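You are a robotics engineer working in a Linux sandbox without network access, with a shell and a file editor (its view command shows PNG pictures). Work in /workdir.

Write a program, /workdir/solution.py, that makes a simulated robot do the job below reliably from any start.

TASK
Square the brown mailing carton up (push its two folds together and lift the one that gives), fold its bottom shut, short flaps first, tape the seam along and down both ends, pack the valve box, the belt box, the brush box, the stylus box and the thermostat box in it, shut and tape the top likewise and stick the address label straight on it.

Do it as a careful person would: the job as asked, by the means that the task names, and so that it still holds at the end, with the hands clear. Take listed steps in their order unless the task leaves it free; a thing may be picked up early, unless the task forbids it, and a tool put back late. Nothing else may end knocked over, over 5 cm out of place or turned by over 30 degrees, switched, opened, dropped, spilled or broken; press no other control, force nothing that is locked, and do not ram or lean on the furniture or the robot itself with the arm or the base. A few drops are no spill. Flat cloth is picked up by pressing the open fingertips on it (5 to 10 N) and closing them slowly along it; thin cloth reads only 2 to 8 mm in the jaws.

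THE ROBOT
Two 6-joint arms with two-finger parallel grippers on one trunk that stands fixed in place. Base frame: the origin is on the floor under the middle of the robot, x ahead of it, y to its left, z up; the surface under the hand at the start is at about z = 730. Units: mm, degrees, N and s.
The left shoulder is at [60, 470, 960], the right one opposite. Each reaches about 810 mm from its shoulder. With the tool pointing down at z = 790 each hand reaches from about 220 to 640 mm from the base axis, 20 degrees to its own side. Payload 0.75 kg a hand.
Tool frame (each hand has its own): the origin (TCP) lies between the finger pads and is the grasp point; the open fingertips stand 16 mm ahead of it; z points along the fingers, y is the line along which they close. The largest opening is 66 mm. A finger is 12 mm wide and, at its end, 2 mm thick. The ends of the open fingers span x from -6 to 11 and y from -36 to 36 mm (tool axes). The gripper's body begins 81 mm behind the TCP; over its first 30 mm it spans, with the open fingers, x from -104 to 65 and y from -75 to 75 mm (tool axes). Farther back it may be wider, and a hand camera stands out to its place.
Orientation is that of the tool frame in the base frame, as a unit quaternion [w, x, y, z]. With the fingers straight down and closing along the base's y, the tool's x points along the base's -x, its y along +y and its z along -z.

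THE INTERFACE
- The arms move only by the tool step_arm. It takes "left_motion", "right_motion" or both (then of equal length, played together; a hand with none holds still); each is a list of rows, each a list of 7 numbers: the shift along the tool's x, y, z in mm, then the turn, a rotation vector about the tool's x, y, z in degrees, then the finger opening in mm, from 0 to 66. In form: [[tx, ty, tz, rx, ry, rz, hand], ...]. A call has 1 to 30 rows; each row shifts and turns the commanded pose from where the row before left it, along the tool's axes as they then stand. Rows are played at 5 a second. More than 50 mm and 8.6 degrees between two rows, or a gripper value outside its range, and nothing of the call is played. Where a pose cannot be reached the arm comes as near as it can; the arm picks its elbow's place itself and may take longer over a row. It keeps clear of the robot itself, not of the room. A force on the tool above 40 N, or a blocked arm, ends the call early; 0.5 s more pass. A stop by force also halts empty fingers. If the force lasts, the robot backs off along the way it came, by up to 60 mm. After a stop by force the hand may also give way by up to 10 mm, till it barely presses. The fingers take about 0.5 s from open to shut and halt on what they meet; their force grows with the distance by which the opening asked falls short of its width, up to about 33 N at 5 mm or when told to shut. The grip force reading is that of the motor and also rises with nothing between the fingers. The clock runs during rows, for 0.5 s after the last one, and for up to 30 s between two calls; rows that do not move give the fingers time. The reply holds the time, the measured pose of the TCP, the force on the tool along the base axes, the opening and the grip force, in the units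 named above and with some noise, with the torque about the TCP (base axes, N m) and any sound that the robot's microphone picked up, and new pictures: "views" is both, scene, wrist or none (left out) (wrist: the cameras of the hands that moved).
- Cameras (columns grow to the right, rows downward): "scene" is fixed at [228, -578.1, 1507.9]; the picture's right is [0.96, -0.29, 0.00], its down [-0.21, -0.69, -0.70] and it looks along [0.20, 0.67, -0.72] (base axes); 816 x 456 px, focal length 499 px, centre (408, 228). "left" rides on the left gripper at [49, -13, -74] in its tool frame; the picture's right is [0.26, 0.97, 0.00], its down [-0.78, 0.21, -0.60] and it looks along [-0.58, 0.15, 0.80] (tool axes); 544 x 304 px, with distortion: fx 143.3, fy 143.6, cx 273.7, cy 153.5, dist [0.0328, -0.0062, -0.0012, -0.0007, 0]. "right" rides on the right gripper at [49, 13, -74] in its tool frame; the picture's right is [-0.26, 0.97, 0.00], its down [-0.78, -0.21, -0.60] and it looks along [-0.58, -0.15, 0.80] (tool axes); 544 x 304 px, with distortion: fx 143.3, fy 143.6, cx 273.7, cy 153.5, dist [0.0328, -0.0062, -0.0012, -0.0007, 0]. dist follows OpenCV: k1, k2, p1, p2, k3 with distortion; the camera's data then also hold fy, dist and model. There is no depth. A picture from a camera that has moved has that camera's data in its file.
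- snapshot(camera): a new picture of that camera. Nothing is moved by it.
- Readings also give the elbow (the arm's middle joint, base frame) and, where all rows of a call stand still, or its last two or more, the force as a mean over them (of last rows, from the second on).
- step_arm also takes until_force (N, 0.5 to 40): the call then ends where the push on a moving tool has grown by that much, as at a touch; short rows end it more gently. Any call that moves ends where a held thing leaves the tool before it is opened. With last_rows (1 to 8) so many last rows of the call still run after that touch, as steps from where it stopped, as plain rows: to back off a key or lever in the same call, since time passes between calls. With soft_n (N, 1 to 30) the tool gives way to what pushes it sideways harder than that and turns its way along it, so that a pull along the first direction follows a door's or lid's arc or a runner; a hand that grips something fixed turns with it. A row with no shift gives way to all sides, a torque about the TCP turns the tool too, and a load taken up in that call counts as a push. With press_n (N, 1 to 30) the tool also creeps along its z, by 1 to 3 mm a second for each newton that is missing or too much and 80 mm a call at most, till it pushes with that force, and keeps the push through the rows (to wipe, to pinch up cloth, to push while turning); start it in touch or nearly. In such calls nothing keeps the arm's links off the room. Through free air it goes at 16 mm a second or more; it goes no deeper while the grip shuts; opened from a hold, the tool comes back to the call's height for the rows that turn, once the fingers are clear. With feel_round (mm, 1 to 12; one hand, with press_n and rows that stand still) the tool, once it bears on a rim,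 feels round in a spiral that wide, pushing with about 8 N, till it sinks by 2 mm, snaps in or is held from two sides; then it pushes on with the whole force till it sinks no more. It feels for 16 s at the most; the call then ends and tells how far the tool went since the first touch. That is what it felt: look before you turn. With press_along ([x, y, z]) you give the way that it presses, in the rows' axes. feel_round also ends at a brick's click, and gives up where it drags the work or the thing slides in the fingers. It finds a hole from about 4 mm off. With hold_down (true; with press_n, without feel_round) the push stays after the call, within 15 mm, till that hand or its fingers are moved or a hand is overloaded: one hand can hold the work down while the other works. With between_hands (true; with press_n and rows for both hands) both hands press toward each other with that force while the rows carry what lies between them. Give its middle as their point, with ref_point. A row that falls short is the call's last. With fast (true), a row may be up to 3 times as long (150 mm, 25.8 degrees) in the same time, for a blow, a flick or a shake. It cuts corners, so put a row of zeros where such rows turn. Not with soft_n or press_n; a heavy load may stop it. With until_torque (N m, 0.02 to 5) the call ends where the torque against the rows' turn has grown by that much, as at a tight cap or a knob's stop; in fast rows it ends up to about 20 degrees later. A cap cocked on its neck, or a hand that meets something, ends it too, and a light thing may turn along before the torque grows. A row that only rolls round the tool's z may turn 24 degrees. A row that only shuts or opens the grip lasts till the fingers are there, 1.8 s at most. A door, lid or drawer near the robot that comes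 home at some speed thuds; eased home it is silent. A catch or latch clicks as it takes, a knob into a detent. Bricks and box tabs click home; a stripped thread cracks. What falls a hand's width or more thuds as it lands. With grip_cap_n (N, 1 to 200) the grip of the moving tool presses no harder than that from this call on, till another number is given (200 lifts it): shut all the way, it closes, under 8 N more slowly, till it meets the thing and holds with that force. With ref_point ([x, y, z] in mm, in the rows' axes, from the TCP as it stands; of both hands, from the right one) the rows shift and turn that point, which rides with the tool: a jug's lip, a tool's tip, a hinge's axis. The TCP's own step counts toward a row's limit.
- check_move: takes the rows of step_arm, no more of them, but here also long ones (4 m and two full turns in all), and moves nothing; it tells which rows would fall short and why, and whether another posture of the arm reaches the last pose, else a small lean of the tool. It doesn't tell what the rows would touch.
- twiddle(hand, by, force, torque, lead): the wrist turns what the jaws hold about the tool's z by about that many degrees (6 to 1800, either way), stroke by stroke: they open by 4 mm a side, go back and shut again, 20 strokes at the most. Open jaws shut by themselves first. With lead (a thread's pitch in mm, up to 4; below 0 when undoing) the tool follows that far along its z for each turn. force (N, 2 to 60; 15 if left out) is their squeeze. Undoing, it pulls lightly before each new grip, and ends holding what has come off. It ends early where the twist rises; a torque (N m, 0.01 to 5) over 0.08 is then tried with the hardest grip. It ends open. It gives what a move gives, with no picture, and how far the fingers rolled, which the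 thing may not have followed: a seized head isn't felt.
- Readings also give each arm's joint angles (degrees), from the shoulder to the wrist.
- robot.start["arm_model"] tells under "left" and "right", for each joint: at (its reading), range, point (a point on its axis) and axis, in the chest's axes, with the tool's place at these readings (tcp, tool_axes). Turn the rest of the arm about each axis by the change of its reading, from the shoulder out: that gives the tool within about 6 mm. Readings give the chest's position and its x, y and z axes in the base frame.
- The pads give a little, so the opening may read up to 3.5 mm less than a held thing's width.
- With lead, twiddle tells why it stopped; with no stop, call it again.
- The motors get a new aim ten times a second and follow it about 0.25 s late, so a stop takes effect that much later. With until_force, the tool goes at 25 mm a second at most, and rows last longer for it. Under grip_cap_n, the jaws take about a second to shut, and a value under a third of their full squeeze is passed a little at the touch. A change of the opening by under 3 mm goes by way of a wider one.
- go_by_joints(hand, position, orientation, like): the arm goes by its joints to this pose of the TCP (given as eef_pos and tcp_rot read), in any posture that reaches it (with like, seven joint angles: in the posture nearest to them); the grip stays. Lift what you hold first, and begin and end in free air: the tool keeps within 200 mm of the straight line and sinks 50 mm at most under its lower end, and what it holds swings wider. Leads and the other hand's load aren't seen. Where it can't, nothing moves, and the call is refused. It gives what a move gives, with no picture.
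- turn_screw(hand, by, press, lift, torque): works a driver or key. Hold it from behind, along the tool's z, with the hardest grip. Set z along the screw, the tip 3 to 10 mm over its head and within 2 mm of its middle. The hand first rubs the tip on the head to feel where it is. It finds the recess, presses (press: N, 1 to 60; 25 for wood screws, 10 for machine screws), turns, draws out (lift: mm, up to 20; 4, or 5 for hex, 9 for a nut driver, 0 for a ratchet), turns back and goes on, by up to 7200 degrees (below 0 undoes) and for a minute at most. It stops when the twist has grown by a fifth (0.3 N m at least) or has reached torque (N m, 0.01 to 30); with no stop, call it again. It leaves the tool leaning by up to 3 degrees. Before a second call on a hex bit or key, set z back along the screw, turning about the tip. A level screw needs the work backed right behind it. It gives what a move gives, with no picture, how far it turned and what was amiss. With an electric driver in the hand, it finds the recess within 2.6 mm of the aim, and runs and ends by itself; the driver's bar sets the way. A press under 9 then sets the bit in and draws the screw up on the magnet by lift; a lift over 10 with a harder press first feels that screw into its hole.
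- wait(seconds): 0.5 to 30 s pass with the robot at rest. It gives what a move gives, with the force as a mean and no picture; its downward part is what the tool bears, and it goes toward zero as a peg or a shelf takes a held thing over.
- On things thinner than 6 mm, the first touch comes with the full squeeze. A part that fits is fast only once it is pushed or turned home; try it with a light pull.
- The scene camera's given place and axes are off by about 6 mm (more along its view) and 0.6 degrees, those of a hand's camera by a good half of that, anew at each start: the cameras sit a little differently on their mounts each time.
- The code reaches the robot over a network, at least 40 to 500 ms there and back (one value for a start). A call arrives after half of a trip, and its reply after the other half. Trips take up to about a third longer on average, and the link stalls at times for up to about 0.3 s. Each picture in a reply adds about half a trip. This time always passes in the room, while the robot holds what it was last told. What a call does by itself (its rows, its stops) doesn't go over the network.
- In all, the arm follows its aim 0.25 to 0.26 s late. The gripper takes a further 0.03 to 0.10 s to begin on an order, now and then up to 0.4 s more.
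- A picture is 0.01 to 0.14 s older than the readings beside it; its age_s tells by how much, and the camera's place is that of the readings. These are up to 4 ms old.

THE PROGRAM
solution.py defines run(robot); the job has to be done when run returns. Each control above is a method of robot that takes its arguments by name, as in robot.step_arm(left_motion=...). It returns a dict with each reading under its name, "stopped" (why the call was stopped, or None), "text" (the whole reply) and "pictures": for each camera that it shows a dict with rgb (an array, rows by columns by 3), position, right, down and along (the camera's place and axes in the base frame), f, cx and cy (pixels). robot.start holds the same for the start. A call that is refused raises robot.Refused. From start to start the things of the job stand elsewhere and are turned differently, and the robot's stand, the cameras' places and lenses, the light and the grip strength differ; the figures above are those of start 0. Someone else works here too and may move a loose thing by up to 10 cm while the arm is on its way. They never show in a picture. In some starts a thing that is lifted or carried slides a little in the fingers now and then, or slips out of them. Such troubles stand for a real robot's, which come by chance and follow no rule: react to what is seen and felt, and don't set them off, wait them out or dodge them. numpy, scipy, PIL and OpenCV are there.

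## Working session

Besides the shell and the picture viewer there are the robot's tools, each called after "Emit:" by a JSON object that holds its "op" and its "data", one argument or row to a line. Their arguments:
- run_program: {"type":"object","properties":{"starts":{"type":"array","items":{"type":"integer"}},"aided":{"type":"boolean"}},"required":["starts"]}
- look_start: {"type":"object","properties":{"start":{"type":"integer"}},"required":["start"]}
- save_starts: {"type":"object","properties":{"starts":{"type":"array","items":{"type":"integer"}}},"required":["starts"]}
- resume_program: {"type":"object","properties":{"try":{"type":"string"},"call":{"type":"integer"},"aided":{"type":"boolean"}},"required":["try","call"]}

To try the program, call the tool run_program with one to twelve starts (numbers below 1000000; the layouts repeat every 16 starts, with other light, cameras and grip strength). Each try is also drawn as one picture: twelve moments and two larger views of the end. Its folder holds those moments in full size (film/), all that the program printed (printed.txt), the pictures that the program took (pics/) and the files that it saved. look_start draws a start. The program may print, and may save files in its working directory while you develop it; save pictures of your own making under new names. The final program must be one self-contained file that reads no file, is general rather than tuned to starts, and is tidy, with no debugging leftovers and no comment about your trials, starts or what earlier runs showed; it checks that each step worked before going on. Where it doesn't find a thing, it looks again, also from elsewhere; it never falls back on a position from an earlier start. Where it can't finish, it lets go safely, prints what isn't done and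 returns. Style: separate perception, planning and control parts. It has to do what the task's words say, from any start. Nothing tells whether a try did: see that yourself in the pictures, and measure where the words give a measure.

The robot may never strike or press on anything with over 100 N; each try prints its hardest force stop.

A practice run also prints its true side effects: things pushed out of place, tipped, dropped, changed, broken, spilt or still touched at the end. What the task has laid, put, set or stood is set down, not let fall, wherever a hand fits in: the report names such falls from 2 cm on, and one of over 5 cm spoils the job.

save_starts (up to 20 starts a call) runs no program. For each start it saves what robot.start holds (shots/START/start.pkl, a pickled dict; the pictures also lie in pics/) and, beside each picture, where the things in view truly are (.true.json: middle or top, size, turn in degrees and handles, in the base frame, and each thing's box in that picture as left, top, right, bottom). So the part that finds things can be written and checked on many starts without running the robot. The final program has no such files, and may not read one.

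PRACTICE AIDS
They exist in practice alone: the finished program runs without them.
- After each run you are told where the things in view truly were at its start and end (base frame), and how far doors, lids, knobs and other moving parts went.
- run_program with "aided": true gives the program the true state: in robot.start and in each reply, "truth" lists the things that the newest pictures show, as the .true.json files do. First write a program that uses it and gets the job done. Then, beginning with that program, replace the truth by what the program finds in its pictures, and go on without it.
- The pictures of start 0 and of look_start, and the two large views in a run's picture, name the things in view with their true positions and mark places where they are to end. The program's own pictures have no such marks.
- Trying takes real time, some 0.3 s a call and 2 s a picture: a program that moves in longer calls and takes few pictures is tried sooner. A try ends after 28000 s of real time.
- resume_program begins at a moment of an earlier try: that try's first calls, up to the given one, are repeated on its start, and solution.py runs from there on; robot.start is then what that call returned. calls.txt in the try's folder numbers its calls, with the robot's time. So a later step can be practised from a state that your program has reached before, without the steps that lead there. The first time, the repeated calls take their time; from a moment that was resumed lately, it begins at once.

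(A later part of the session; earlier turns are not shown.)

```bash
cd /workdir; ls; wc -l src/*.py; ls dev; cat src/a_geometry.py src/b_control.py
```

```text
crop.py
dev
last.sh
mont.py
ov.py
pics
rep.sh
runs
shots
solution.py
src
start0
viz
  134 src/a_geometry.py
  221 src/b_control.py
  275 src/c1_vision.py
  141 src/c2_eyes.py
  135 src/d1_layout.py
  496 src/d2_moves.py
  209 src/e_job.py
 1611 total
__pycache__
cal_005_start0.pkl
cal_005_start3.pkl
calls.py
data.py
dry.py
dry2.py
dry3.py
dur.py
edgefit.py
exp.py
full.py
gunhand.py
gunlog.py
lg.py
lib.py
off.py
pics.py
rel.py
rig0.pkl
rig1.pkl
rig10.pkl
rig11.pkl
rig12.pkl
rig13.pkl
rig14.pkl
rig15.pkl
rig2.pkl
rig3.pkl
rig4.pkl
rig5.pkl
rig6.pkl
rig7.pkl
rig8.pkl
rig9.pkl
s_gun.py
s_tape.py
st.pkl
st4.pkl
sub.py
t_base.py
t_box.py
t_buckle.py
t_cal.py
t_cal2.py
t_design.py
t_det.py
t_free.py
t_geo.py
t_gunik.py
t_id.py
t_leaf.py
t_mould.py
t_press.py
t_r.py
t_room.py
t_seg.py
t_stiff.py
t_stiff2.py
t_stiff3.py
t_stiff4.py
t_survey.py
t_table.py
t_things.py
t_worlds.py
t_wr.py
tails.py
unfold.py
x_tape1.py
import numpy as np
import cv2
from scipy.spatial import ConvexHull
from scipy.spatial.transform import Rotation


# ======================================================================================
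# Geometry and kinematics (mm, degrees, N; base frame unless told otherwise)
# ======================================================================================

def vec(*a):
    return np.array(a, float)


X, Y, Z = np.eye(3)


def unit(v):
    return np.asarray(v, float) / np.linalg.norm(v)


def cos_sin(angle):
    return np.cos(np.radians(angle)), np.sin(np.radians(angle))


def heading(angle):
    return vec(*cos_sin(angle), 0)


def bearing(v):
    return np.degrees(np.arctan2(v[1], v[0]))


def wrap(angle, period=360.0):
    return (angle + period / 2) % period - period / 2


def rx(angle):
    c, s = cos_sin(angle)
    return np.array([[1, 0, 0], [0, c, -s], [0, s, c]])


def ry(angle):
    c, s = cos_sin(angle)
    return np.array([[c, 0, s], [0, 1, 0], [-s, 0, c]])


def rz(angle):
    c, s = cos_sin(angle)
    return np.array([[c, -s, 0], [s, c, 0], [0, 0, 1]])


def rot(rotvec):
    return cv2.Rodrigues(np.radians(np.asarray(rotvec, float)))[0]


def rotvec(R):
    return Rotation.from_matrix(R).as_rotvec(degrees=True)


def cross(a, b):
    return vec(a[1] * b[2] - a[2] * b[1], a[2] * b[0] - a[0] * b[2], a[0] * b[1] - a[1] * b[0])


def pointing(yaw, pitch, roll=0.0):
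    """Tool axes with the fingers toward `yaw`, `pitch` below level; at roll 0 they close sideways."""
    return rz(yaw) @ ry(90 + pitch) @ rz(roll)


SIDE = {'left': 1, 'right': -1}
JOINT_LOW = vec(-175, -104, 2, -175, -105, -175)
JOINT_HIGH = vec(175, 70, 178, 175, 126, 175)
JOINT_SIGN = {'left': vec(-1, 1, 1, -1, 1, -1), 'right': np.ones(6)}
UPPER_ARM, FOREARM, WRIST_TO_TCP = vec(60, 0, 300), 300.0, 200.0


def shoulder(hand):
    return vec(60, 470 * SIDE[hand], 960)


def chain(hand, q):
    """Points and directions of the six joint axes, and the tool pose."""
    R1 = rz(q[0])
    R2 = R1 @ ry(q[1])
    R3 = R2 @ ry(q[2])
    R4 = R3 @ rz(q[3])
    R6 = R4 @ ry(q[4]) @ rz(q[5])
    base = shoulder(hand)
    elbow = base + R2 @ UPPER_ARM
    wrist = elbow + FOREARM * R3[:, 2]
    points = np.array([base, base, elbow, wrist, wrist, wrist])
    axes = np.array([Z, R1[:, 1], R1[:, 1], R3[:, 2], R4[:, 1], R6[:, 2]])
    return points, axes, wrist + WRIST_TO_TCP * R6[:, 2], R6


def forward(hand, q):
    return chain(hand, q)[2:]


def postures(hand, p, R):
    """All joint vectors (elbow up) that put the tool at this pose; the wrist's roll may lie beyond its stops."""
    w = p - WRIST_TO_TCP * R[:, 2] - shoulder(hand)
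    upper, d = np.linalg.norm(UPPER_ARM), np.linalg.norm(w)
    if not 60 < d < upper + FOREARM - 1:
        return []
    crook = np.degrees(np.arctan2(UPPER_ARM[0], UPPER_ARM[2]))
    q1 = bearing(w)
    q2 = np.degrees(np.arctan2(np.hypot(w[0], w[1]), w[2])
                    - np.arccos((upper ** 2 + d ** 2 - FOREARM ** 2) / (2 * upper * d))) - crook
    q3 = 180 + crook - np.degrees(np.arccos((upper ** 2 + FOREARM ** 2 - d ** 2) / (2 * upper * FOREARM)))
    M = (rz(q1) @ ry(q2 + q3)).T @ R
    found = []
    for s in (1, -1):
        q = vec(q1, q2, q3, bearing(s * M[:2, 2]), s * np.degrees(np.arccos(np.clip(M[2, 2], -1, 1))),
                bearing((-s * M[2, 0], s * M[2, 1])))
        if (q >= JOINT_LOW)[:5].all() and (q <= JOINT_HIGH)[:5].all():
            found.append(q)
    return found


def inverse(hand, p, R, near=vec(0, 0, 90, 0, 60, 0)):
    found = (vec(*q[:5], near[5] + wrap(q[5] - near[5])) for q in postures(hand, p, R))
    return min(found, key=lambda q: np.abs(q - near)[3:].sum(), default=None)


def read_pose(reply, hand):
    w, x, y, z = reply[hand + '_tcp_rot']
    return vec(*reply[hand + '_eef_pos']), Rotation.from_quat([x, y, z, w]).as_matrix()


def read_joints(reply, hand):
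    coarse = vec(*reply[hand + '_joint angles'])[[0, 1, 3, 4, 5, 6]] * JOINT_SIGN[hand]
    fine = inverse(hand, *read_pose(reply, hand), coarse)
    return fine if fine is not None and np.abs(fine - coarse).max() < 1 else coarse
# ======================================================================================
# Control: true poses and wanted forces are turned into rows for the soft, sagging arms
# ======================================================================================

STIFFNESS = np.radians(vec(43, 265, 227, 10, 37, 10.4))     # N m per degree of each joint
FRICTION = vec(0.22, 0.57, 0.45, 0.17, 0.11, 0.33)          # degrees by which a joint stops short
UNCARRIED = (0.7, 0.8, 0.1)                                 # kg that sag at elbow, wrist and hand
FINGERTIP = vec(0, 0, 16)
NO_FORCE = np.zeros(3)


class Trouble(Exception):
    """A step did not come off."""


class Way:
    """A way point: the tool's point `at` goes to `p` and pushes there with the force `push`."""

    def __init__(self, p, R, grip=None, push=NO_FORCE, at=np.zeros(3)):
        self.R, self.grip, self.push, self.at = R, grip, np.asarray(push, float), at
        self.p = np.asarray(p, float)

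    def point(self, at):
        return self.p + self.R @ (at - self.at)

    def toward(self, goal, share):
        start = self.point(goal.at)
        return Way(start + share * (goal.p - start), self.R @ rot(share * rotvec(self.R.T @ goal.R)),
                   goal.grip, self.push + share * (goal.push - self.push), goal.at)

    def moved(self, shift=NO_FORCE, grip=None, push=NO_FORCE):
        return Way(self.p + shift, self.R, grip, push, self.at)

    @property
    def tcp(self):
        return self.p - self.R @ self.at


class Place:
    """Where a thing stands: its origin and the way its first axis points."""

    def __init__(self, origin, yaw):
        self.origin, self.yaw, self.R = np.asarray(origin, float), float(yaw), rz(yaw)

    def point(self, *local):
        return self.origin + self.R @ vec(*local)

    def local(self, point):
        return (point - self.origin) @ self.R

    def shifted(self, *local, turn=0.0):
        return Place(self.point(*local), self.yaw + turn)

    def toward(self, other, share):
        return Place(self.origin + share * (other.origin - self.origin), self.yaw + share * wrap(other.yaw - self.yaw))

    def gap(self, other, radius=100.0):
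        """By how much a point `radius` from the origin differs, at most, between the two places."""
        return np.linalg.norm((self.origin - other.origin)[:2]) + radius * abs(np.radians(wrap(self.yaw - other.yaw)))

    def way(self, local, R, grip=None, push=NO_FORCE, at=FINGERTIP):
        return Way(self.point(*local), self.R @ R, grip, self.R @ push, at)


class Arm:
    """One arm's calibration, what it was last told, and the model of its sag and friction."""

    def __init__(self, hand):
        self.hand = hand
        self.offset = np.zeros(6)       # true joint angles less the read ones
        self.bias = np.zeros(6)         # what the sag model was seen to miss
        self.drag = np.zeros(6)         # the way in which each joint last slid
        self.load = (0.0, np.zeros(3))  # mass and centre of what the hand carries
        self.grip = 66.0
        self.q = self.aim = self.command = None

    def lead(self, q, way, drag):
        """By how much the motors must be told to go beyond q to get there and push as wanted."""
        points, axes, tcp, R = chain(self.hand, q)
        loads = [(points[2], 9.81 * UNCARRIED[0] * Z, 2), (points[3], 9.81 * UNCARRIED[1] * Z, 3),
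                 (tcp - 100 * R[:, 2], 9.81 * UNCARRIED[2] * Z, 6),
                 (tcp + R @ self.load[1], 9.81 * self.load[0] * Z, 6), (tcp + R @ way.at, way.push, 6)]
        torque = np.zeros(6)
        for place, force, joints in loads:
            torque[:joints] += (np.cross(place - points, force) * axes).sum(1)[:joints] / 1000
        return torque / STIFFNESS + drag * FRICTION + self.bias

    def rows(self, steps):
        """Rows for a list of (joint angles, way point), each with the state that it leaves."""
        q, drag, command, grip, out = self.q, self.drag, self.command, self.grip, []
        for q_next, way in steps:
            drag = np.clip(drag + (q_next - q) / 0.25, -1, 1)
            q, grip = q_next, grip if way.grip is None else float(way.grip)
            p, R = forward(self.hand, q - self.offset + self.lead(q, way, drag))
            shift, turn = command[1].T @ (p - command[0]), rotvec(command[1].T @ R)
            shift *= min(1, 49.5 / max(np.linalg.norm(shift), 1e-9))
            turn *= min(1, 8.5 / max(np.linalg.norm(turn), 1e-9))
            command = (command[0] + command[1] @ shift, command[1] @ rot(turn))
            out.append(([float(v) for v in (*shift, *turn, grip)], (q, way, drag, command, grip)))
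        return out

    def within_stops(self, q):
        return vec(*q[:5], self.offset[5] + np.clip(q[5] - self.offset[5], -173, 173))

    def solve(self, ways):
        q, steps = self.q, []
        for way in ways:
            q_next = inverse(self.hand, way.tcp, way.R, q)
            if q_next is None or np.abs(q_next - q).max() > 45:
                raise Trouble(f'the {self.hand} hand cannot reach {way.p.round()}')
            q = self.within_stops(q_next)
            steps.append((q, way))
        return steps


class Body:
    """Both arms and the link to the robot."""

    def __init__(self, robot):
        self.robot, self.reply = robot, robot.start
        self.arms = {hand: Arm(hand) for hand in SIDE}
        self.sounds = []

    def joints(self, hand):
        return read_joints(self.reply, hand) + self.arms[hand].offset

    def where(self, hand, at=np.zeros(3)):
        """The measured true pose, as a way point of the tool's point `at`."""
        p, R = forward(hand, self.joints(hand))
        return Way(p + R @ at, R, at=at)

    def aim(self, hand):
        return self.arms[hand].aim

    def width(self, hand):
        return self.reply[hand + '_grip_width']

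    def force(self, hand):
        return vec(*self.reply.get(hand + '_mean force', self.reply[hand + '_force']))

    def anchor(self, hand, q=None):
        """Gives the arm an absolute command, so that the rows after it start from a known one."""
        arm = self.arms[hand]
        now = self.joints(hand)
        q = now if q is None else q
        arm.q, arm.aim = q, Way(*forward(hand, q))
        arm.drag, arm.bias = np.clip((q - now) / 0.25, -1, 1), np.zeros(6)
        told = q - arm.offset + arm.lead(q, arm.aim, arm.drag)
        arm.command = p, R = forward(hand, told)
        x, y, z, w = Rotation.from_matrix(R).as_quat()
        like = np.insert(told * JOINT_SIGN[hand], 2, 0.0)
        self.reply = self.robot.go_by_joints(hand=hand, position=p.tolist(), orientation=[w, x, y, z],
                                             like=like.tolist())

    def play(self, steps, still=0, **options):
        """Plays (joint angles, way point) steps of one or both arms together."""
        count = max(len(s) for s in steps.values()) + still
        rows = {hand: self.arms[hand].rows(s + s[-1:] * (count - len(s))) for hand, s in steps.items()}
        for first in range(0, count, 30):
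            part = {hand: r[first:first + 30] for hand, r in rows.items()}
            self.reply = self.robot.step_arm(**{hand + '_motion': [row for row, _ in r] for hand, r in part.items()},
                                             **options)
            self.sounds += self.reply.get('heard', '').replace(',', ' ').split()
            for hand, r in part.items():
                arm = self.arms[hand]
                arm.q, arm.aim, arm.drag, arm.command, arm.grip = r[-1][1]
            if self.reply['stopped']:
                for hand in part:
                    arm = self.arms[hand]
                    arm.q, arm.aim, arm.command = self.joints(hand), self.where(hand), read_pose(self.reply, hand)
                raise Trouble(self.reply['stopped'])

    def move(self, speed=30.0, turn=6.0, still=0, **paths):
        """Straight moves through way points, given by hand; the two hands keep in step."""
        paths = {hand: [w] if isinstance(w, Way) else w for hand, w in paths.items()}
        last = {hand: self.arms[hand].aim for hand in paths}
        fine = {hand: [] for hand in paths}
        for goals in zip(*paths.values()):
            pairs = [(last[hand], goal) for hand, goal in zip(paths, goals)]
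            count = max(int(np.ceil(max(np.linalg.norm(b.p - a.point(b.at)) / speed,
                                        np.linalg.norm(b.tcp - a.tcp) / 40,
                                        np.linalg.norm(rotvec(a.R.T @ b.R)) / turn,
                                        np.linalg.norm(b.push - a.push) / 4, 1e-3))) for a, b in pairs)
            for hand, (a, b) in zip(paths, pairs):
                fine[hand] += [a.toward(b, (i + 1) / count) for i in range(count)]
                last[hand] = b
        self.play({hand: self.arms[hand].solve(ways) for hand, ways in fine.items()}, still)

    def swing(self, grip=None, **goals):
        """Moves in free air, straight in the joints, to joint angles given by hand."""
        count = 1
        while True:
            steps = {}
            for hand, goal in goals.items():
                start = self.arms[hand].q
                path = [start + (goal - start) * i / count for i in range(count + 1)]
                steps[hand] = [(q, Way(*forward(hand, q), grip)) for q in path]
            excess = max(max(np.linalg.norm(b.p - a.p) / 42, np.linalg.norm(rotvec(a.R.T @ b.R)) / 7.5,
                             np.abs(qb - qa).max() / 12)
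                         for s in steps.values() for (qa, a), (qb, b) in zip(s, s[1:]))
            if excess <= 1:
                return self.play({hand: s[1:] for hand, s in steps.items()})
            count = max(count + 1, int(count * excess))

    def wait(self, seconds):
        self.reply = self.robot.wait(seconds=seconds)

    def settle(self, *hands, within=1.5, tries=2):
        """In free air: takes out what the arms are seen to lie off their aims."""
        for _ in range(tries):
            off = [hand for hand in hands
                   if np.linalg.norm(self.where(hand, self.aim(hand).at).p - self.aim(hand).p) > within]
            if not off:
                return
            for hand in off:
                arm = self.arms[hand]
                miss = arm.q - self.joints(hand)
                miss[np.abs(miss) < 0.07] = 0
                arm.bias = np.clip(arm.bias + miss, -4, 4)
                arm.drag = np.where(miss * arm.drag < 0, 0.8 * np.sign(miss), arm.drag)
            self.play({hand: [(self.arms[hand].q, self.aim(hand))] for hand in off})
```

```bash
cd /workdir; cat src/d2_moves.py
```

```text
# ======================================================================================
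# Planning, part 2: the steps of the job, as way points in the frames of the things
# ======================================================================================

HANDS = {'left': -1, 'right': 1}        # the end of the carton at which each hand works
PARK = {'left': vec(-20, -25, 95, 0, 80, 0), 'right': vec(-15, -25, 95, 0, 80, 0)}

# Where each box goes in the carton (u, v), how far along it the fingers hold it, and the pitch that fits the hand in.
SLOTS = {'valve': (-50, 36, 20, 96), 'belt': (54, 32, 18, 98), 'brush': (-60, -36, 16, 101),
         'stylus': (64, -36, 12, 105), 'thermostat': (5, -36, 0, 79)}

TIP_EDGE = vec(-6, 0, 16)
GUN_TO_TOOL = pointing(0, 90, 180)
GUN_GRIP, GUN_ROLLER, GUN_RIM, GUN_MASS = vec(-44, -17.5, 22), vec(141, -48, 29), vec(141, -48, 0), vec(25, 0, 29)
GUN_READY = vec(0, -25, 105, 0, -10, 0)
GUN_BULK = np.vstack([drum(38, 11, 52, (4, 54))[::3], block((-157, 153), (-60, -6), (4, 54))])


def on_gun(point):
    """A point of the held tape gun, in the tool's frame."""
    return (point - GUN_GRIP) @ GUN_TO_TOOL


def pinch_height(size):
    return size[2] - min(size[2] - 9, 18)


def ease(hand, way):
    """How far, in degrees, the arm stays from its stops and from being straight at this way point."""
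    return max((min(q[4], q[2] - 35, (JOINT_HIGH - q).min(), (q - JOINT_LOW).min()) for q in postures(hand, way.tcp, way.R)), default=-99)


class Moves:
    """The hands' motions for each step, given where the things are."""

    def __init__(self, body, room):
        self.body, self.room, self.gun_path = body, room, None

    def travel(self, grip=None, **goals):
        for leg in self.room.route({hand: arm.q for hand, arm in self.body.arms.items()}, goals):
            self.body.swing(grip, **leg)

    def carrying(self, hand, mass=0.0, centre=np.zeros(3), points=np.zeros((0, 3))):
        self.body.arms[hand].load, self.room.carried[hand] = (mass, centre), points

    def approach(self, grip=None, wrist_up=(), **ways):
        """Swings to way points in free air; the hands named in `wrist_up` bend their wrists the other way."""
        goals = {}
        for hand, way in ways.items():
            found = [q for q in postures(hand, way.tcp, way.R) if (q[4] < 0) == (hand in wrist_up)]
            if not found:
                raise Trouble(f'the {hand} hand cannot reach {way.p.round()}')
            goals[hand] = self.body.arms[hand].within_stops(found[0])
        self.travel(grip, **goals)

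    def park(self, *hands):
        self.travel(**{hand: PARK[hand] for hand in hands or HANDS})

    def withdraw(self):
        """After a mishap: both hands go back along their fingers and up, and start afresh from there."""
        for hand in HANDS:
            for back, up in (12, 8), (0, 50), (0, 50), (0, 50), (0, 50), (0, 50):
                now = self.body.aim(hand)
                if now.p[2] < TABLE_Z + 310:
                    try:
                        self.body.move(**{hand: now.moved(up * Z - back * now.R[:, 2])}, speed=20)
                    except Trouble:
                        continue
            self.body.anchor(hand)

    def both(self, make, *specs, hands=HANDS, **options):
        self.body.move(**{hand: [make(HANDS[hand], *spec) for spec in specs] for hand in hands}, **options)

    def enter(self, make, *spec, hands=HANDS, wrist_up=()):
        self.approach(make(1, *spec).grip, wrist_up, **{hand: make(HANDS[hand], *spec) for hand in hands})

    def gaze(self, aside=0, distance=260, pitch=58, **targets):
        """Points the hand cameras, fingers shut, at these points: from the shoulders' side, or from `aside` of it."""
        ways = {}
        for hand, target in targets.items():
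            yaw = bearing(target - shoulder(hand)) - SIDE[hand] * aside
            options = (Way(target - distance * R[:, 2], R) for R in (pointing(yaw, pitch + more) for more in (0, -10, 10, -20, 20, 30)))
            ways[hand] = max(options, key=lambda way: min(ease(hand, way), 12))
        self.approach(0, **ways)
        self.body.wait(0.5)

    # ---- the flat carton; its frame is in its middle and its folds lie 190 mm to either side ----

    def slide_flat(self, flat, goal, last_look):
        """Presses on the flat carton with both hands and draws it over the table."""
        def finger(end, place, z, push=0.0, drag=NO_FORCE):
            way = place.way((100 * end - 30, 0, z), pointing(90 + 90 * end, 66), 0)
            return way.moved(push=drag - push * Z)

        via = self.room.detour(flat, goal)
        self.enter(finger, flat, 150)
        self.both(finger, (flat, 35))
        self.body.settle('left', 'right', within=3)
        last_look()
        self.both(finger, (flat, 12), (flat, 9, 4), speed=8)
        for start, end in (flat, via), (via, goal):
            drag = 2.2 * (end.origin - start.origin) / max(start.gap(end), 15)
            self.both(finger, (start, 9, 4, drag), (end, 9, 4, drag), (end, 9, 4, drag), speed=10, turn=3)
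        self.both(finger, (goal, 9, 4), (goal, 14), speed=10)
        self.both(finger, (goal, 150))

    def square_up(self, flat, last_look):
        """The left hand backs the left fold, the right one pushes and lifts the right fold. It takes it well past upright,
        since the creases spring back."""
        def backstop(u, z, pitch, push=NO_FORCE):
            return flat.way((u, 0, z), pointing(0, pitch), 60, push, TIP_EDGE)

        def pusher(u, z, pitch, push=NO_FORCE):
            return flat.way((u, 0, z), pointing(180, pitch), 60, push, TIP_EDGE)

        def backing(angle, force):
            pitch = np.interp(angle, (25, 90), (75, 45))
            return backstop(-194, 12 * cos_sin(pitch)[0], pitch, vec(0.4 * force, 0, -4))

        def raising(angle, push=NO_FORCE):
            c, s = cos_sin(angle)
            return pusher(18 + 162 * c, 4 + 160 * s, np.interp(angle, (20, 70, 100, 140), (65, 55, 55, 68)), push)

        body = self.body
        self.approach(60, left=backstop(-200, 170, 75), right=pusher(210, 170, 65))
        body.move(left=backstop(-200, 22, 75), right=pusher(210, 22, 65))
        body.settle('left', 'right')
        last_look()
        body.move(left=[backstop(-193, 3, 75, -5 * Z)] * 2, right=[pusher(208, 7.5, 65), pusher(189, 7.5, 65)], speed=5)
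        self.mark('touch')
        body.move(left=[backing(0, f) for f in (5, 8, 8, 10)], speed=4,
                  right=[pusher(186, z, 65, -f * X) for z, f in ((7.5, 5), (7.5, 8), (16, 8), (22, 10))])
        self.mark('lift')
        arc = ((12, 10), (25, 7), (40, 4), (60, 2), (80, 1), (92, 1))
        body.move(left=[backing(*step) for step in arc], right=[raising(angle, -f * X) for angle, f in arc], speed=8, turn=4)
        body.move(right=raising(96, vec(-1, 0, -4)))
        self.mark('up')
        body.move(left=[backstop(-225, 40, 50), backstop(-290, 230, 50)])
        body.move(right=[raising(angle, -4 * Z) for angle in (110, 125, 140)], speed=8)
        body.wait(6)
        self.mark('bent')
        body.move(right=[raising(angle) for angle in (125, 105, 85, 65)], speed=10)
        body.move(right=pusher(160, 260, 58), speed=20)

    # ---- carrying the carton between both hands ----

    @staticmethod
    def clasp(spot, grip, spins, lift=0.2):
        """Way points of both hands' open fingertips on a spot of the end walls."""
        def make(end, centre, yaw, roll, pitches, gap, squeeze):
            G, R = rz(yaw) @ rx(roll), pointing(90 + 90 * end, pitches[end > 0], spins[end > 0])
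            return Way(centre + G @ (spot + end * (113.5 + gap) * X), G @ R,
                       grip, -end * squeeze * G[:, 0] + lift / 2 * squeeze * Z, FINGERTIP)
        return make

    def stand_on_head(self, tube, goal):
        """Lifts the lying tube by its end walls and stands it on its top flaps."""
        hands = self.clasp(vec(0, -23, 5), 40, (0, 0))
        start, end = tube.origin + 83.5 * Z, goal.origin + 131.5 * Z
        middle = vec(*(start + end)[:2] / 2, 905)
        low, level = (20, 25), (0, 0)
        self.enter(hands, start + 130 * Z, tube.yaw, 0, low, 45, 0, wrist_up=['left'])
        self.both(hands, (start, tube.yaw, 0, low, 25, 0))
        self.body.settle('left', 'right', within=3)
        self.both(hands, (start, tube.yaw, 0, low, 0, 0), (start, tube.yaw, 0, low, 0, 7), speed=6)
        self.both(hands, (start + 50 * Z, tube.yaw, 0, low, 0, 7), (middle, (tube.yaw + goal.yaw) / 2, -45, (0, 0), 0, 7),
                  (end + 30 * Z, goal.yaw, -90, level, 0, 7), speed=15, turn=5)
        self.both(hands, (end - 2 * Z, goal.yaw, -90, level, 0, 7), speed=5)
        self.both(hands, (end - 2 * Z, goal.yaw, -90, level, 0, 0), (end, goal.yaw, -90, level, 25, 0), speed=8)
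        self.both(hands, (end + 130 * Z, goal.yaw, -90, level, 35, 0))

    def turn_over(self, carton, goal):
        """Lifts the carton off its top flaps and sets it down on its taped bottom."""
        hands = self.clasp(vec(0, 0, -10), 60, (0, 180))
        start, end = carton.origin + 131.5 * Z, goal.origin + 52.5 * Z
        middle = vec(*(start + end)[:2] / 2, 950)
        low, level, steep = (15, 35), (0, 0), (-48, -42)
        self.enter(hands, start + 80 * Z, carton.yaw, 0, (5, 30), 30, 0, wrist_up=['left'])
        self.both(hands, (start, carton.yaw, 0, low, 22, 0))
        self.body.settle('left', 'right', within=3)
        self.both(hands, (start, carton.yaw, 0, low, 0, 0), (start, carton.yaw, 0, low, 0, 7), speed=6)
        self.both(hands, (start + 30 * Z, carton.yaw, 0, (10, 30), 0, 7), (middle, goal.yaw, 0, level, 0, 7),
                  (middle, goal.yaw, 90, level, 0, 7), (middle, goal.yaw, 180, level, 0, 7),
                  (end + 25 * Z, goal.yaw, 180, steep, 0, 7), speed=15, turn=5)
        self.both(hands, (end - 2 * Z, goal.yaw, 180, steep, 0, 7), speed=5)
        self.both(hands, (end - 2 * Z, goal.yaw, 180, steep, 0, 0), (end, goal.yaw, 180, steep, 30, 0), speed=8)
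        self.both(hands, (end + 150 * Z, goal.yaw, 180, steep, 45, 0))

    def carry(self, carton, goal, loaded):
        """Moves the standing carton by its end walls: the empty one just clear of the table, the loaded one sliding."""
        hands = self.clasp(np.zeros(3), 60, (0, 0), 0.1 if loaded else 0.2)
        height, lift, pitches, squeeze = (66, 0, (32, 54), 6) if loaded else (140, 12, (22, 48), 7)
        start, end = carton.origin + height * Z, goal.origin + height * Z
        self.enter(hands, start + 110 * Z, carton.yaw, 0, (10, 45), 35, 0, wrist_up=['left'])
        self.both(hands, (start, carton.yaw, 0, pitches, 22, 0))
        self.body.settle('left', 'right', within=3)
        self.both(hands, (start, carton.yaw, 0, pitches, 0, 0), (start, carton.yaw, 0, pitches, 0, squeeze), speed=6)
        self.both(hands, (start + lift * Z, carton.yaw, 0, pitches, 0, squeeze), (end + lift * Z, goal.yaw, 0, pitches, 0, squeeze),
                  speed=10, turn=3)
        self.both(hands, (end - 2 * Z, goal.yaw, 0, pitches, 0, squeeze), (end - 2 * Z, goal.yaw, 0, pitches, 0, 0), speed=5)
        self.both(hands, (end, goal.yaw, 0, pitches, 15, 0), speed=8)
        self.both(hands, (end + 90 * Z, goal.yaw, 0, (10, 45), 25, 0))

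    # ---- flaps; `rim` has its origin in the middle of the opening, level with the long flaps' hinges ----

    def flare_long_flaps(self, rim, angle):
        """Bends both long flaps outward, which makes room for the hands between them."""
        def finger(end, v, z, push=NO_FORCE):
            return rim.way((-12 - 20 * end, -end * v, z), pointing(90 + 90 * end, 48, 90 + 90 * end), 0, push)

        def on_flap(end, angle, push):
            c, s = cos_sin(angle)
            return finger(end, 81.5 + 60 * s - 4 * c, 60 * c + 4 * s, push * vec(0, -end * c, -s))

        self.enter(finger, 60, 105)
        self.both(finger, (60, 60), speed=20)
        self.both(on_flap, (0, 0), (25, 1), speed=10)
        self.both(on_flap, (50, 1.5), speed=10)
        self.both(on_flap, ((50 + angle) / 2, 2), (angle, 2), speed=10)
        self.body.wait(3)
        self.mark('flared')
        self.both(on_flap, (0.7 * angle, 0), (0.4 * angle, 0), speed=15)
        self.both(finger, (100, 110))

    def fold_short_flaps(self, rim, loaded):
        """Folds both short flaps far beyond level and holds them there, so that they spring back to about level.
        In the loaded carton the tall boxes stop the left one early."""
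        def finger(end, u, z, pitch, push=NO_FORCE):
            return rim.way((end * u, 0, z), rx(12 * (end > 0)) @ pointing(90 + 90 * end, pitch, 90 + 90 * end), 30, push)

        def on_flap(end, angle, push):
            angle = min(angle, {-1: 130 if loaded else 145, 1: 154 if loaded else 158}[end])
            c, s = cos_sin(angle)
            return finger(end, 111.5 - 50 * s + 5 * c, -3.5 + 50 * c + 5 * s, np.interp(angle, (0, 90, 140), (60, 68, 76)),
                          -push * vec(end * c, 0, s))

        self.enter(finger, 145, 110, 60)
        self.both(finger, (135, 50, 60), speed=20)
        self.body.settle('left', 'right', within=3)
        self.both(on_flap, (0, 0), (30, 1.5), (60, 2.5), (90, 3), (115, 3.5), (140, 4), (160, 4), speed=9)
        self.body.wait(9)
        self.mark('short')
        self.both(on_flap, (90, 0), (55, 0), speed=15)
        self.both(finger, (110, 115, 60))

    def fold_long_flaps(self, rim, loaded):
        """Lifts the flared long flaps and creases them shut; they spring about half way back.
        On the loaded carton the left hand first lies across its short flap, and the hands take turns."""
        def finger(end, v, z, push=NO_FORCE):
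            R = pointing(max(170, 95 - rim.yaw), 50, 180) if end > 0 else pointing(0, 50)
            return rim.way((-10 + 20 * loaded * (end > 0), -end * v, z), R, 0, push)

        def on_flap(end, angle, push):
            c, s = cos_sin(angle)
            v, z = (87 - 81 * s, 81 * c - 27) if angle < 0 else (81.5 - 48 * s + 5 * c, 48 * c + 5 * s)
            return finger(end, v, z, push * vec(0, end * c, -s))

        def across(z, push=0.0):
            return rim.way((-72, 28, z), pointing(0, 25), 0, -push * Z)

        if loaded:
            self.approach(0, left=across(115))
            self.body.move(left=[across(35), across(-6, 3), across(-8, 12)], speed=10)
        for hands in (['right'], ['left']) if loaded else (HANDS,):
            if hands == ['left']:
                self.body.move(left=[across(30), across(115)])
            self.enter(finger, 175, 90, hands=hands)
            self.both(finger, (175, 13), hands=hands, speed=20)
            self.both(on_flap, (-65, 0), (-45, 0), (-20, 1), (0, 1.5), (30, 2), (60, 2.5), (90, 3), (98, 6 + 3 * loaded), hands=hands, speed=11)
            self.mark('long')
        self.body.wait(8)
        self.both(on_flap, (70, 0), (30, 0), speed=15)
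        self.both(finger, (90, 100))

    def hold_shut(self, rim):
        """The left hand presses both long flaps down, a finger on either side of the seam."""
        def astride(z, push=0.0):
            return rim.way((-50, 0, z), pointing(-15, 60), 66, -push * Z)

        self.approach(66, left=astride(100))
        self.body.settle('left')
        self.body.move(left=[astride(60), astride(8, 5), astride(6, 12)], speed=10)

    # ---- the boxes ----

    def pick(self, name, box, size, last_look):
        """Takes a box across its width, and tells the jaws' width after lifting it. `size` is the box's as it lies."""
        body, (along, pitch) = self.body, SLOTS[name][2:]

        def grasp(place, height=None):
            return place.way((along, 0, height or pinch_height(size)), pointing(0, pitch))

        box = max((box.shifted(0, 0, 0, turn=turn) for turn in range(0, 360, 90 if size[0] == size[1] else 180)),
                  key=lambda place: min(ease('left', grasp(place)), ease('left', grasp(place, 180))))
        self.approach(min(size[1] + 24, 66), left=grasp(box, 180))
        body.move(left=grasp(box, 62))
        body.settle('left')
        box = last_look(box)
        body.move(left=[grasp(box, size[2] + 8), grasp(box)], speed=12)
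        body.move(left=grasp(box).moved(grip=0), still=2)
        self.carrying('left', 0.1, points=block((-75, 75), (-30, 30), [45]))
        body.move(left=grasp(box, 180))
        return body.width('left')

    def stow(self, name, size, carton):
        """Sets the held box down in its slot."""
        body, (u, v, along, pitch) = self.body, SLOTS[name]
        slot, turn = carton.shifted(u, v, 11), rx(8 * np.sign(v)) @ rz(180 * (u > 20))

        def over(height):
            return slot.way(turn @ vec(along, 0, pinch_height(size)) + height * Z, turn @ pointing(0, pitch))

        self.approach(left=over(195))
        body.move(left=over(150))
        body.settle('left')
        body.move(left=over(30), speed=20)
        self.mark(name)
        body.move(left=over(0), speed=8)
        self.carrying('left')
        body.move(left=over(0).moved(grip=min(size[1] + 10, 66)), still=2)
        body.move(left=over(190), speed=25)

    # ---- the tape gun ----

    @staticmethod
    def tipping(gun, q):
        """Steps that raise the gun's handle while its roller rests on the table, which spares the grip its weight,
        and steps that then lift the gun."""
        steps, start = [], q
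        for share, lift in [(k / 14, 0) for k in range(1, 15)] + [(1, z) for z in (4, 9, 16, 25, 45, 70, 100, 135)]:
            q = vec(*q[:3], start[3] + 55 * share, start[4] + (88 - start[4]) * share, start[5])
            for _ in range(8):
                points, axes, tcp, R = chain('right', q)
                rim = tcp + R @ on_gun(GUN_RIM)
                miss = gun.point(*GUN_RIM) - 25 * share * X + (lift + 12 * np.hypot(*R[2, :2])) * Z - rim
                q[:3] += np.degrees(np.linalg.solve(np.cross(axes[:3], rim - points[:3]).T, miss))
            steps.append((q, Way(*forward('right', q))))
        return steps[:14], steps[13:]

    def gun_grasp(self, gun):
        """The grasp on the handle, and the gun's place once held: turned a little where the wrist's roll would run out."""
        for twist in sorted(range(-12, 13), key=abs):
            held = gun.shifted(*GUN_GRIP, turn=twist).shifted(*-GUN_GRIP)
            grasp = held.way(GUN_GRIP, GUN_TO_TOOL, at=np.zeros(3))
            q = inverse('right', grasp.tcp, grasp.R)
            if q is not None and q[4] > 0 and abs(q[5] - self.body.arms['right'].offset[5]) < 172:
                return grasp, held
        raise Trouble('the tape gun is out of reach')

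    def take_gun(self, gun, last_look):
        body, arm = self.body, self.body.arms['right']
        grasp, held = self.gun_grasp(gun)
        self.approach(45, right=grasp.moved(130 * Z))
        body.move(right=grasp.moved(60 * Z))
        body.settle('right')
        last_look()
        body.move(right=grasp, speed=12)
        body.move(right=grasp.moved(grip=0), still=2)
        tip, lift = self.tipping(held, arm.q)
        self.gun_path = tip, lift = [(arm.q, grasp)] + tip, lift
        self.carrying('right', 0.3)
        body.play({'right': tip[1:]})
        self.carrying('right', 0.45, on_gun(GUN_MASS), on_gun(GUN_BULK))
        body.play({'right': lift})
        body.swing(right=vec(0, -25, 105, arm.q[3], 0, arm.q[5]))
        body.swing(right=GUN_READY)

    def put_gun_back(self):
        body, (tip, lift) = self.body, self.gun_path
        aloft = lift[-1][0]
        self.travel(right=GUN_READY)
        body.swing(right=vec(0, -25, 105, aloft[3], 0, aloft[5]))
        body.swing(right=aloft)
        body.play({'right': lift[::-1]})
        self.carrying('right', 0.3)
        body.play({'right': tip[::-1]})
        self.carrying('right')
        body.move(right=body.aim('right').moved(grip=45), still=2)
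        body.move(right=body.aim('right').moved(110 * Z), speed=20)

    def tape(self, rim, down=9.0):
        """One strip up the right wall, along the seam and down the left wall, while the left hand holds the carton.
        Tells whether the strip was heard to run in one piece."""
        body, trim, nose = self.body, np.zeros(3), on_gun(GUN_ROLLER)

        def roller(u, z, lean, along=0.0, down=0.0):
            c, s = cos_sin(lean)
            R = np.array([[s, c, 0], [0, 0, -1], [-c, s, 0]])
            return rim.way(trim + (u, 0, z + 1.5), R @ GUN_TO_TOOL, push=vec(along, 0, -down), at=nose)

        def roll(*specs, speed=5, until=lambda u, z: True, nudge=(0, 0), tries=5):
            for _ in range(tries):
                body.move(right=[roller(*spec) for spec in specs], speed=speed, turn=4)
                u, v, z = rim.local(body.where('right', nose).p)
                self.mark(f'{specs[-1]} {u:.0f} {v:.0f} {z - 1.5:.0f} {trim} {body.width("right")} {body.reply.get("heard")} {body.force("right")}')
                trim[1] = np.clip(trim[1] - 0.6 * v, -25, 25)
                if until(u, z - 1.5):
                    return
                trim[[0, 2]] += nudge
                specs = specs[-1:]
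            raise Trouble('the tape gun does not get round the corner')

        def aside(z, push=0.0):
            return rim.way((-35, 58, z), pointing(-45, 45), 0, -push * Z)

        ready = roller(180, 50, -8)
        self.travel(right=inverse('right', ready.tcp, ready.R, body.arms['right'].q))
        body.move(right=roller(152, -20, -8))
        body.move(right=roller(148, -50, -8), speed=10)
        body.settle('right', within=3)
        free = body.width('right')
        roll((126, -50, -8, -5.5))
        roll((126, -25, -8, -5.5), speed=6)
        body.sounds.clear()
        roll((126, -6, -8, -5.5), until=lambda u, z: z > -14, nudge=(0, 6))
        roll((126, -2, -8, -1), (126, 22, -8, -1), until=lambda u, z: z > 14, nudge=(0, 6), speed=7)
        roll((100, 20, -8, -1), until=lambda u, z: u < 104 and body.width('right') < free + 0.7, nudge=(-5, 3))
        trim[[0, 2]] = 0
        roll((96, 12, -8, -1, down), (60, 12, -6, -1, down), speed=7, until=lambda u, z: z > 0, tries=1)
        roll((20, 12, -5, -1, down), speed=8)
        body.move(left=[body.aim('left').moved(25 * Z), aside(30)], speed=15)
        body.move(left=aside(2, 10), speed=8)
        roll((-30, 12, 0, -0.5, down), speed=8)
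        roll((-65, 12, 17, 0, down - 1), speed=6)
        roll((-95, 12, 35, 0, down - 2), speed=6)
        roll((-112, 12, 44, 0, 4), (-126, 4, 51, 0, 2), (-128, -10, 53, 0, 2.5), speed=4,
             until=lambda u, z: u < -118 and z < 0, nudge=(-7, -3))
        trim[0] = 0
        roll((-126, -10, 53, 5, 2.5), speed=4)
        whole = 'snap' not in body.sounds and body.sounds.count('rip') >= 5
        roll((-126, -30, 53, 5, 3), speed=6)
        roll((-126, -50, 53, 5, 3), speed=6, until=lambda u, z: z < -42, nudge=(0, -7))
        trim[:] = 0
        body.move(right=roller(-126, -54, 32, 4, 3), speed=3, turn=4)
        body.move(right=[roller(-150, -52, 25), roller(-160, 30, 20), roller(-100, 70, 0)], speed=15)
        body.move(left=[aside(30), aside(110)])
        return whole

    # ---- the label ----

    def take_label(self, label, last_look):
        """Pinches the end that overhangs the feeder and peels the label off. Its first axis points away from that end."""
        def tab(x, z, grip=None):
            return label.way((x - 57, 0, z), pointing(0, 20, 90), grip)

        self.approach(30, right=tab(-30, 90))
        self.body.move(right=tab(-15, 2), speed=20)
        self.body.settle('right')
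        last_look()
        self.body.move(right=[tab(14, 2), tab(14, 2, 0)], speed=8, still=2)
        self.body.move(right=[tab(19, 25), tab(29, 55)], speed=4)
        self.body.move(right=tab(20, 130), speed=12)
        self.carrying('right', points=block((-40, 40), (-100, 100), (20, 110)))

    def lay_label(self, spot, last_look):
        """Lands the label's free end and rolls it down, so that its middle comes to `spot`."""
        body = self.body

        def pinch(u, z, grip=None):
            return spot.way((u, 0, z), pointing(180, 28, 90), grip)

        def finger(z, push=0.0):
            return spot.way((-20, 0, z), pointing(0, 50), 0, -push * Z)

        self.approach(right=pinch(19, 130))
        spot = last_look()
        body.move(right=pinch(19, 78), speed=12)
        body.settle('right')
        self.mark('a')
        body.move(right=pinch(19, 60), speed=3)
        self.mark('b')
        body.move(right=[pinch(-57 + np.sqrt(98 ** 2 - z ** 2), z) for z in (50, 40, 30, 20, 10, 6)], speed=4)
        self.mark('c')
        self.approach(0, left=finger(60))
        body.move(left=[finger(15), finger(4, 8)], speed=8)
        self.mark('d')
        body.move(right=[pinch(41, 7, 6), pinch(41, 7, 6)], still=2)
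        body.move(right=[pinch(72, 10), pinch(95, 40)], speed=4)
        self.carrying('right')
        self.mark('e')
        body.move(left=finger(50), right=pinch(110, 80))

    def rub_label(self, label):
        """Both hands stroke the label from its middle outward, lane by lane; their pulls on the carton cancel."""
        def finger(end, u, v, z, push=0.0):
            return label.way((end * u, v, z), pointing(90 + 90 * end, 47), 0, -push * Z)

        self.enter(finger, 60, 0, 70)
        self.both(finger, (26, 0, 20))
        self.body.settle('left', 'right')
        for v in 0, -26, 26:
            self.both(finger, (26, v, 12), (26, v, 2, 5), (50, v, 2, 5), (50, v, 12), speed=8)
        self.both(finger, (70, 0, 80))

    def mark(self, name):
        pass
```

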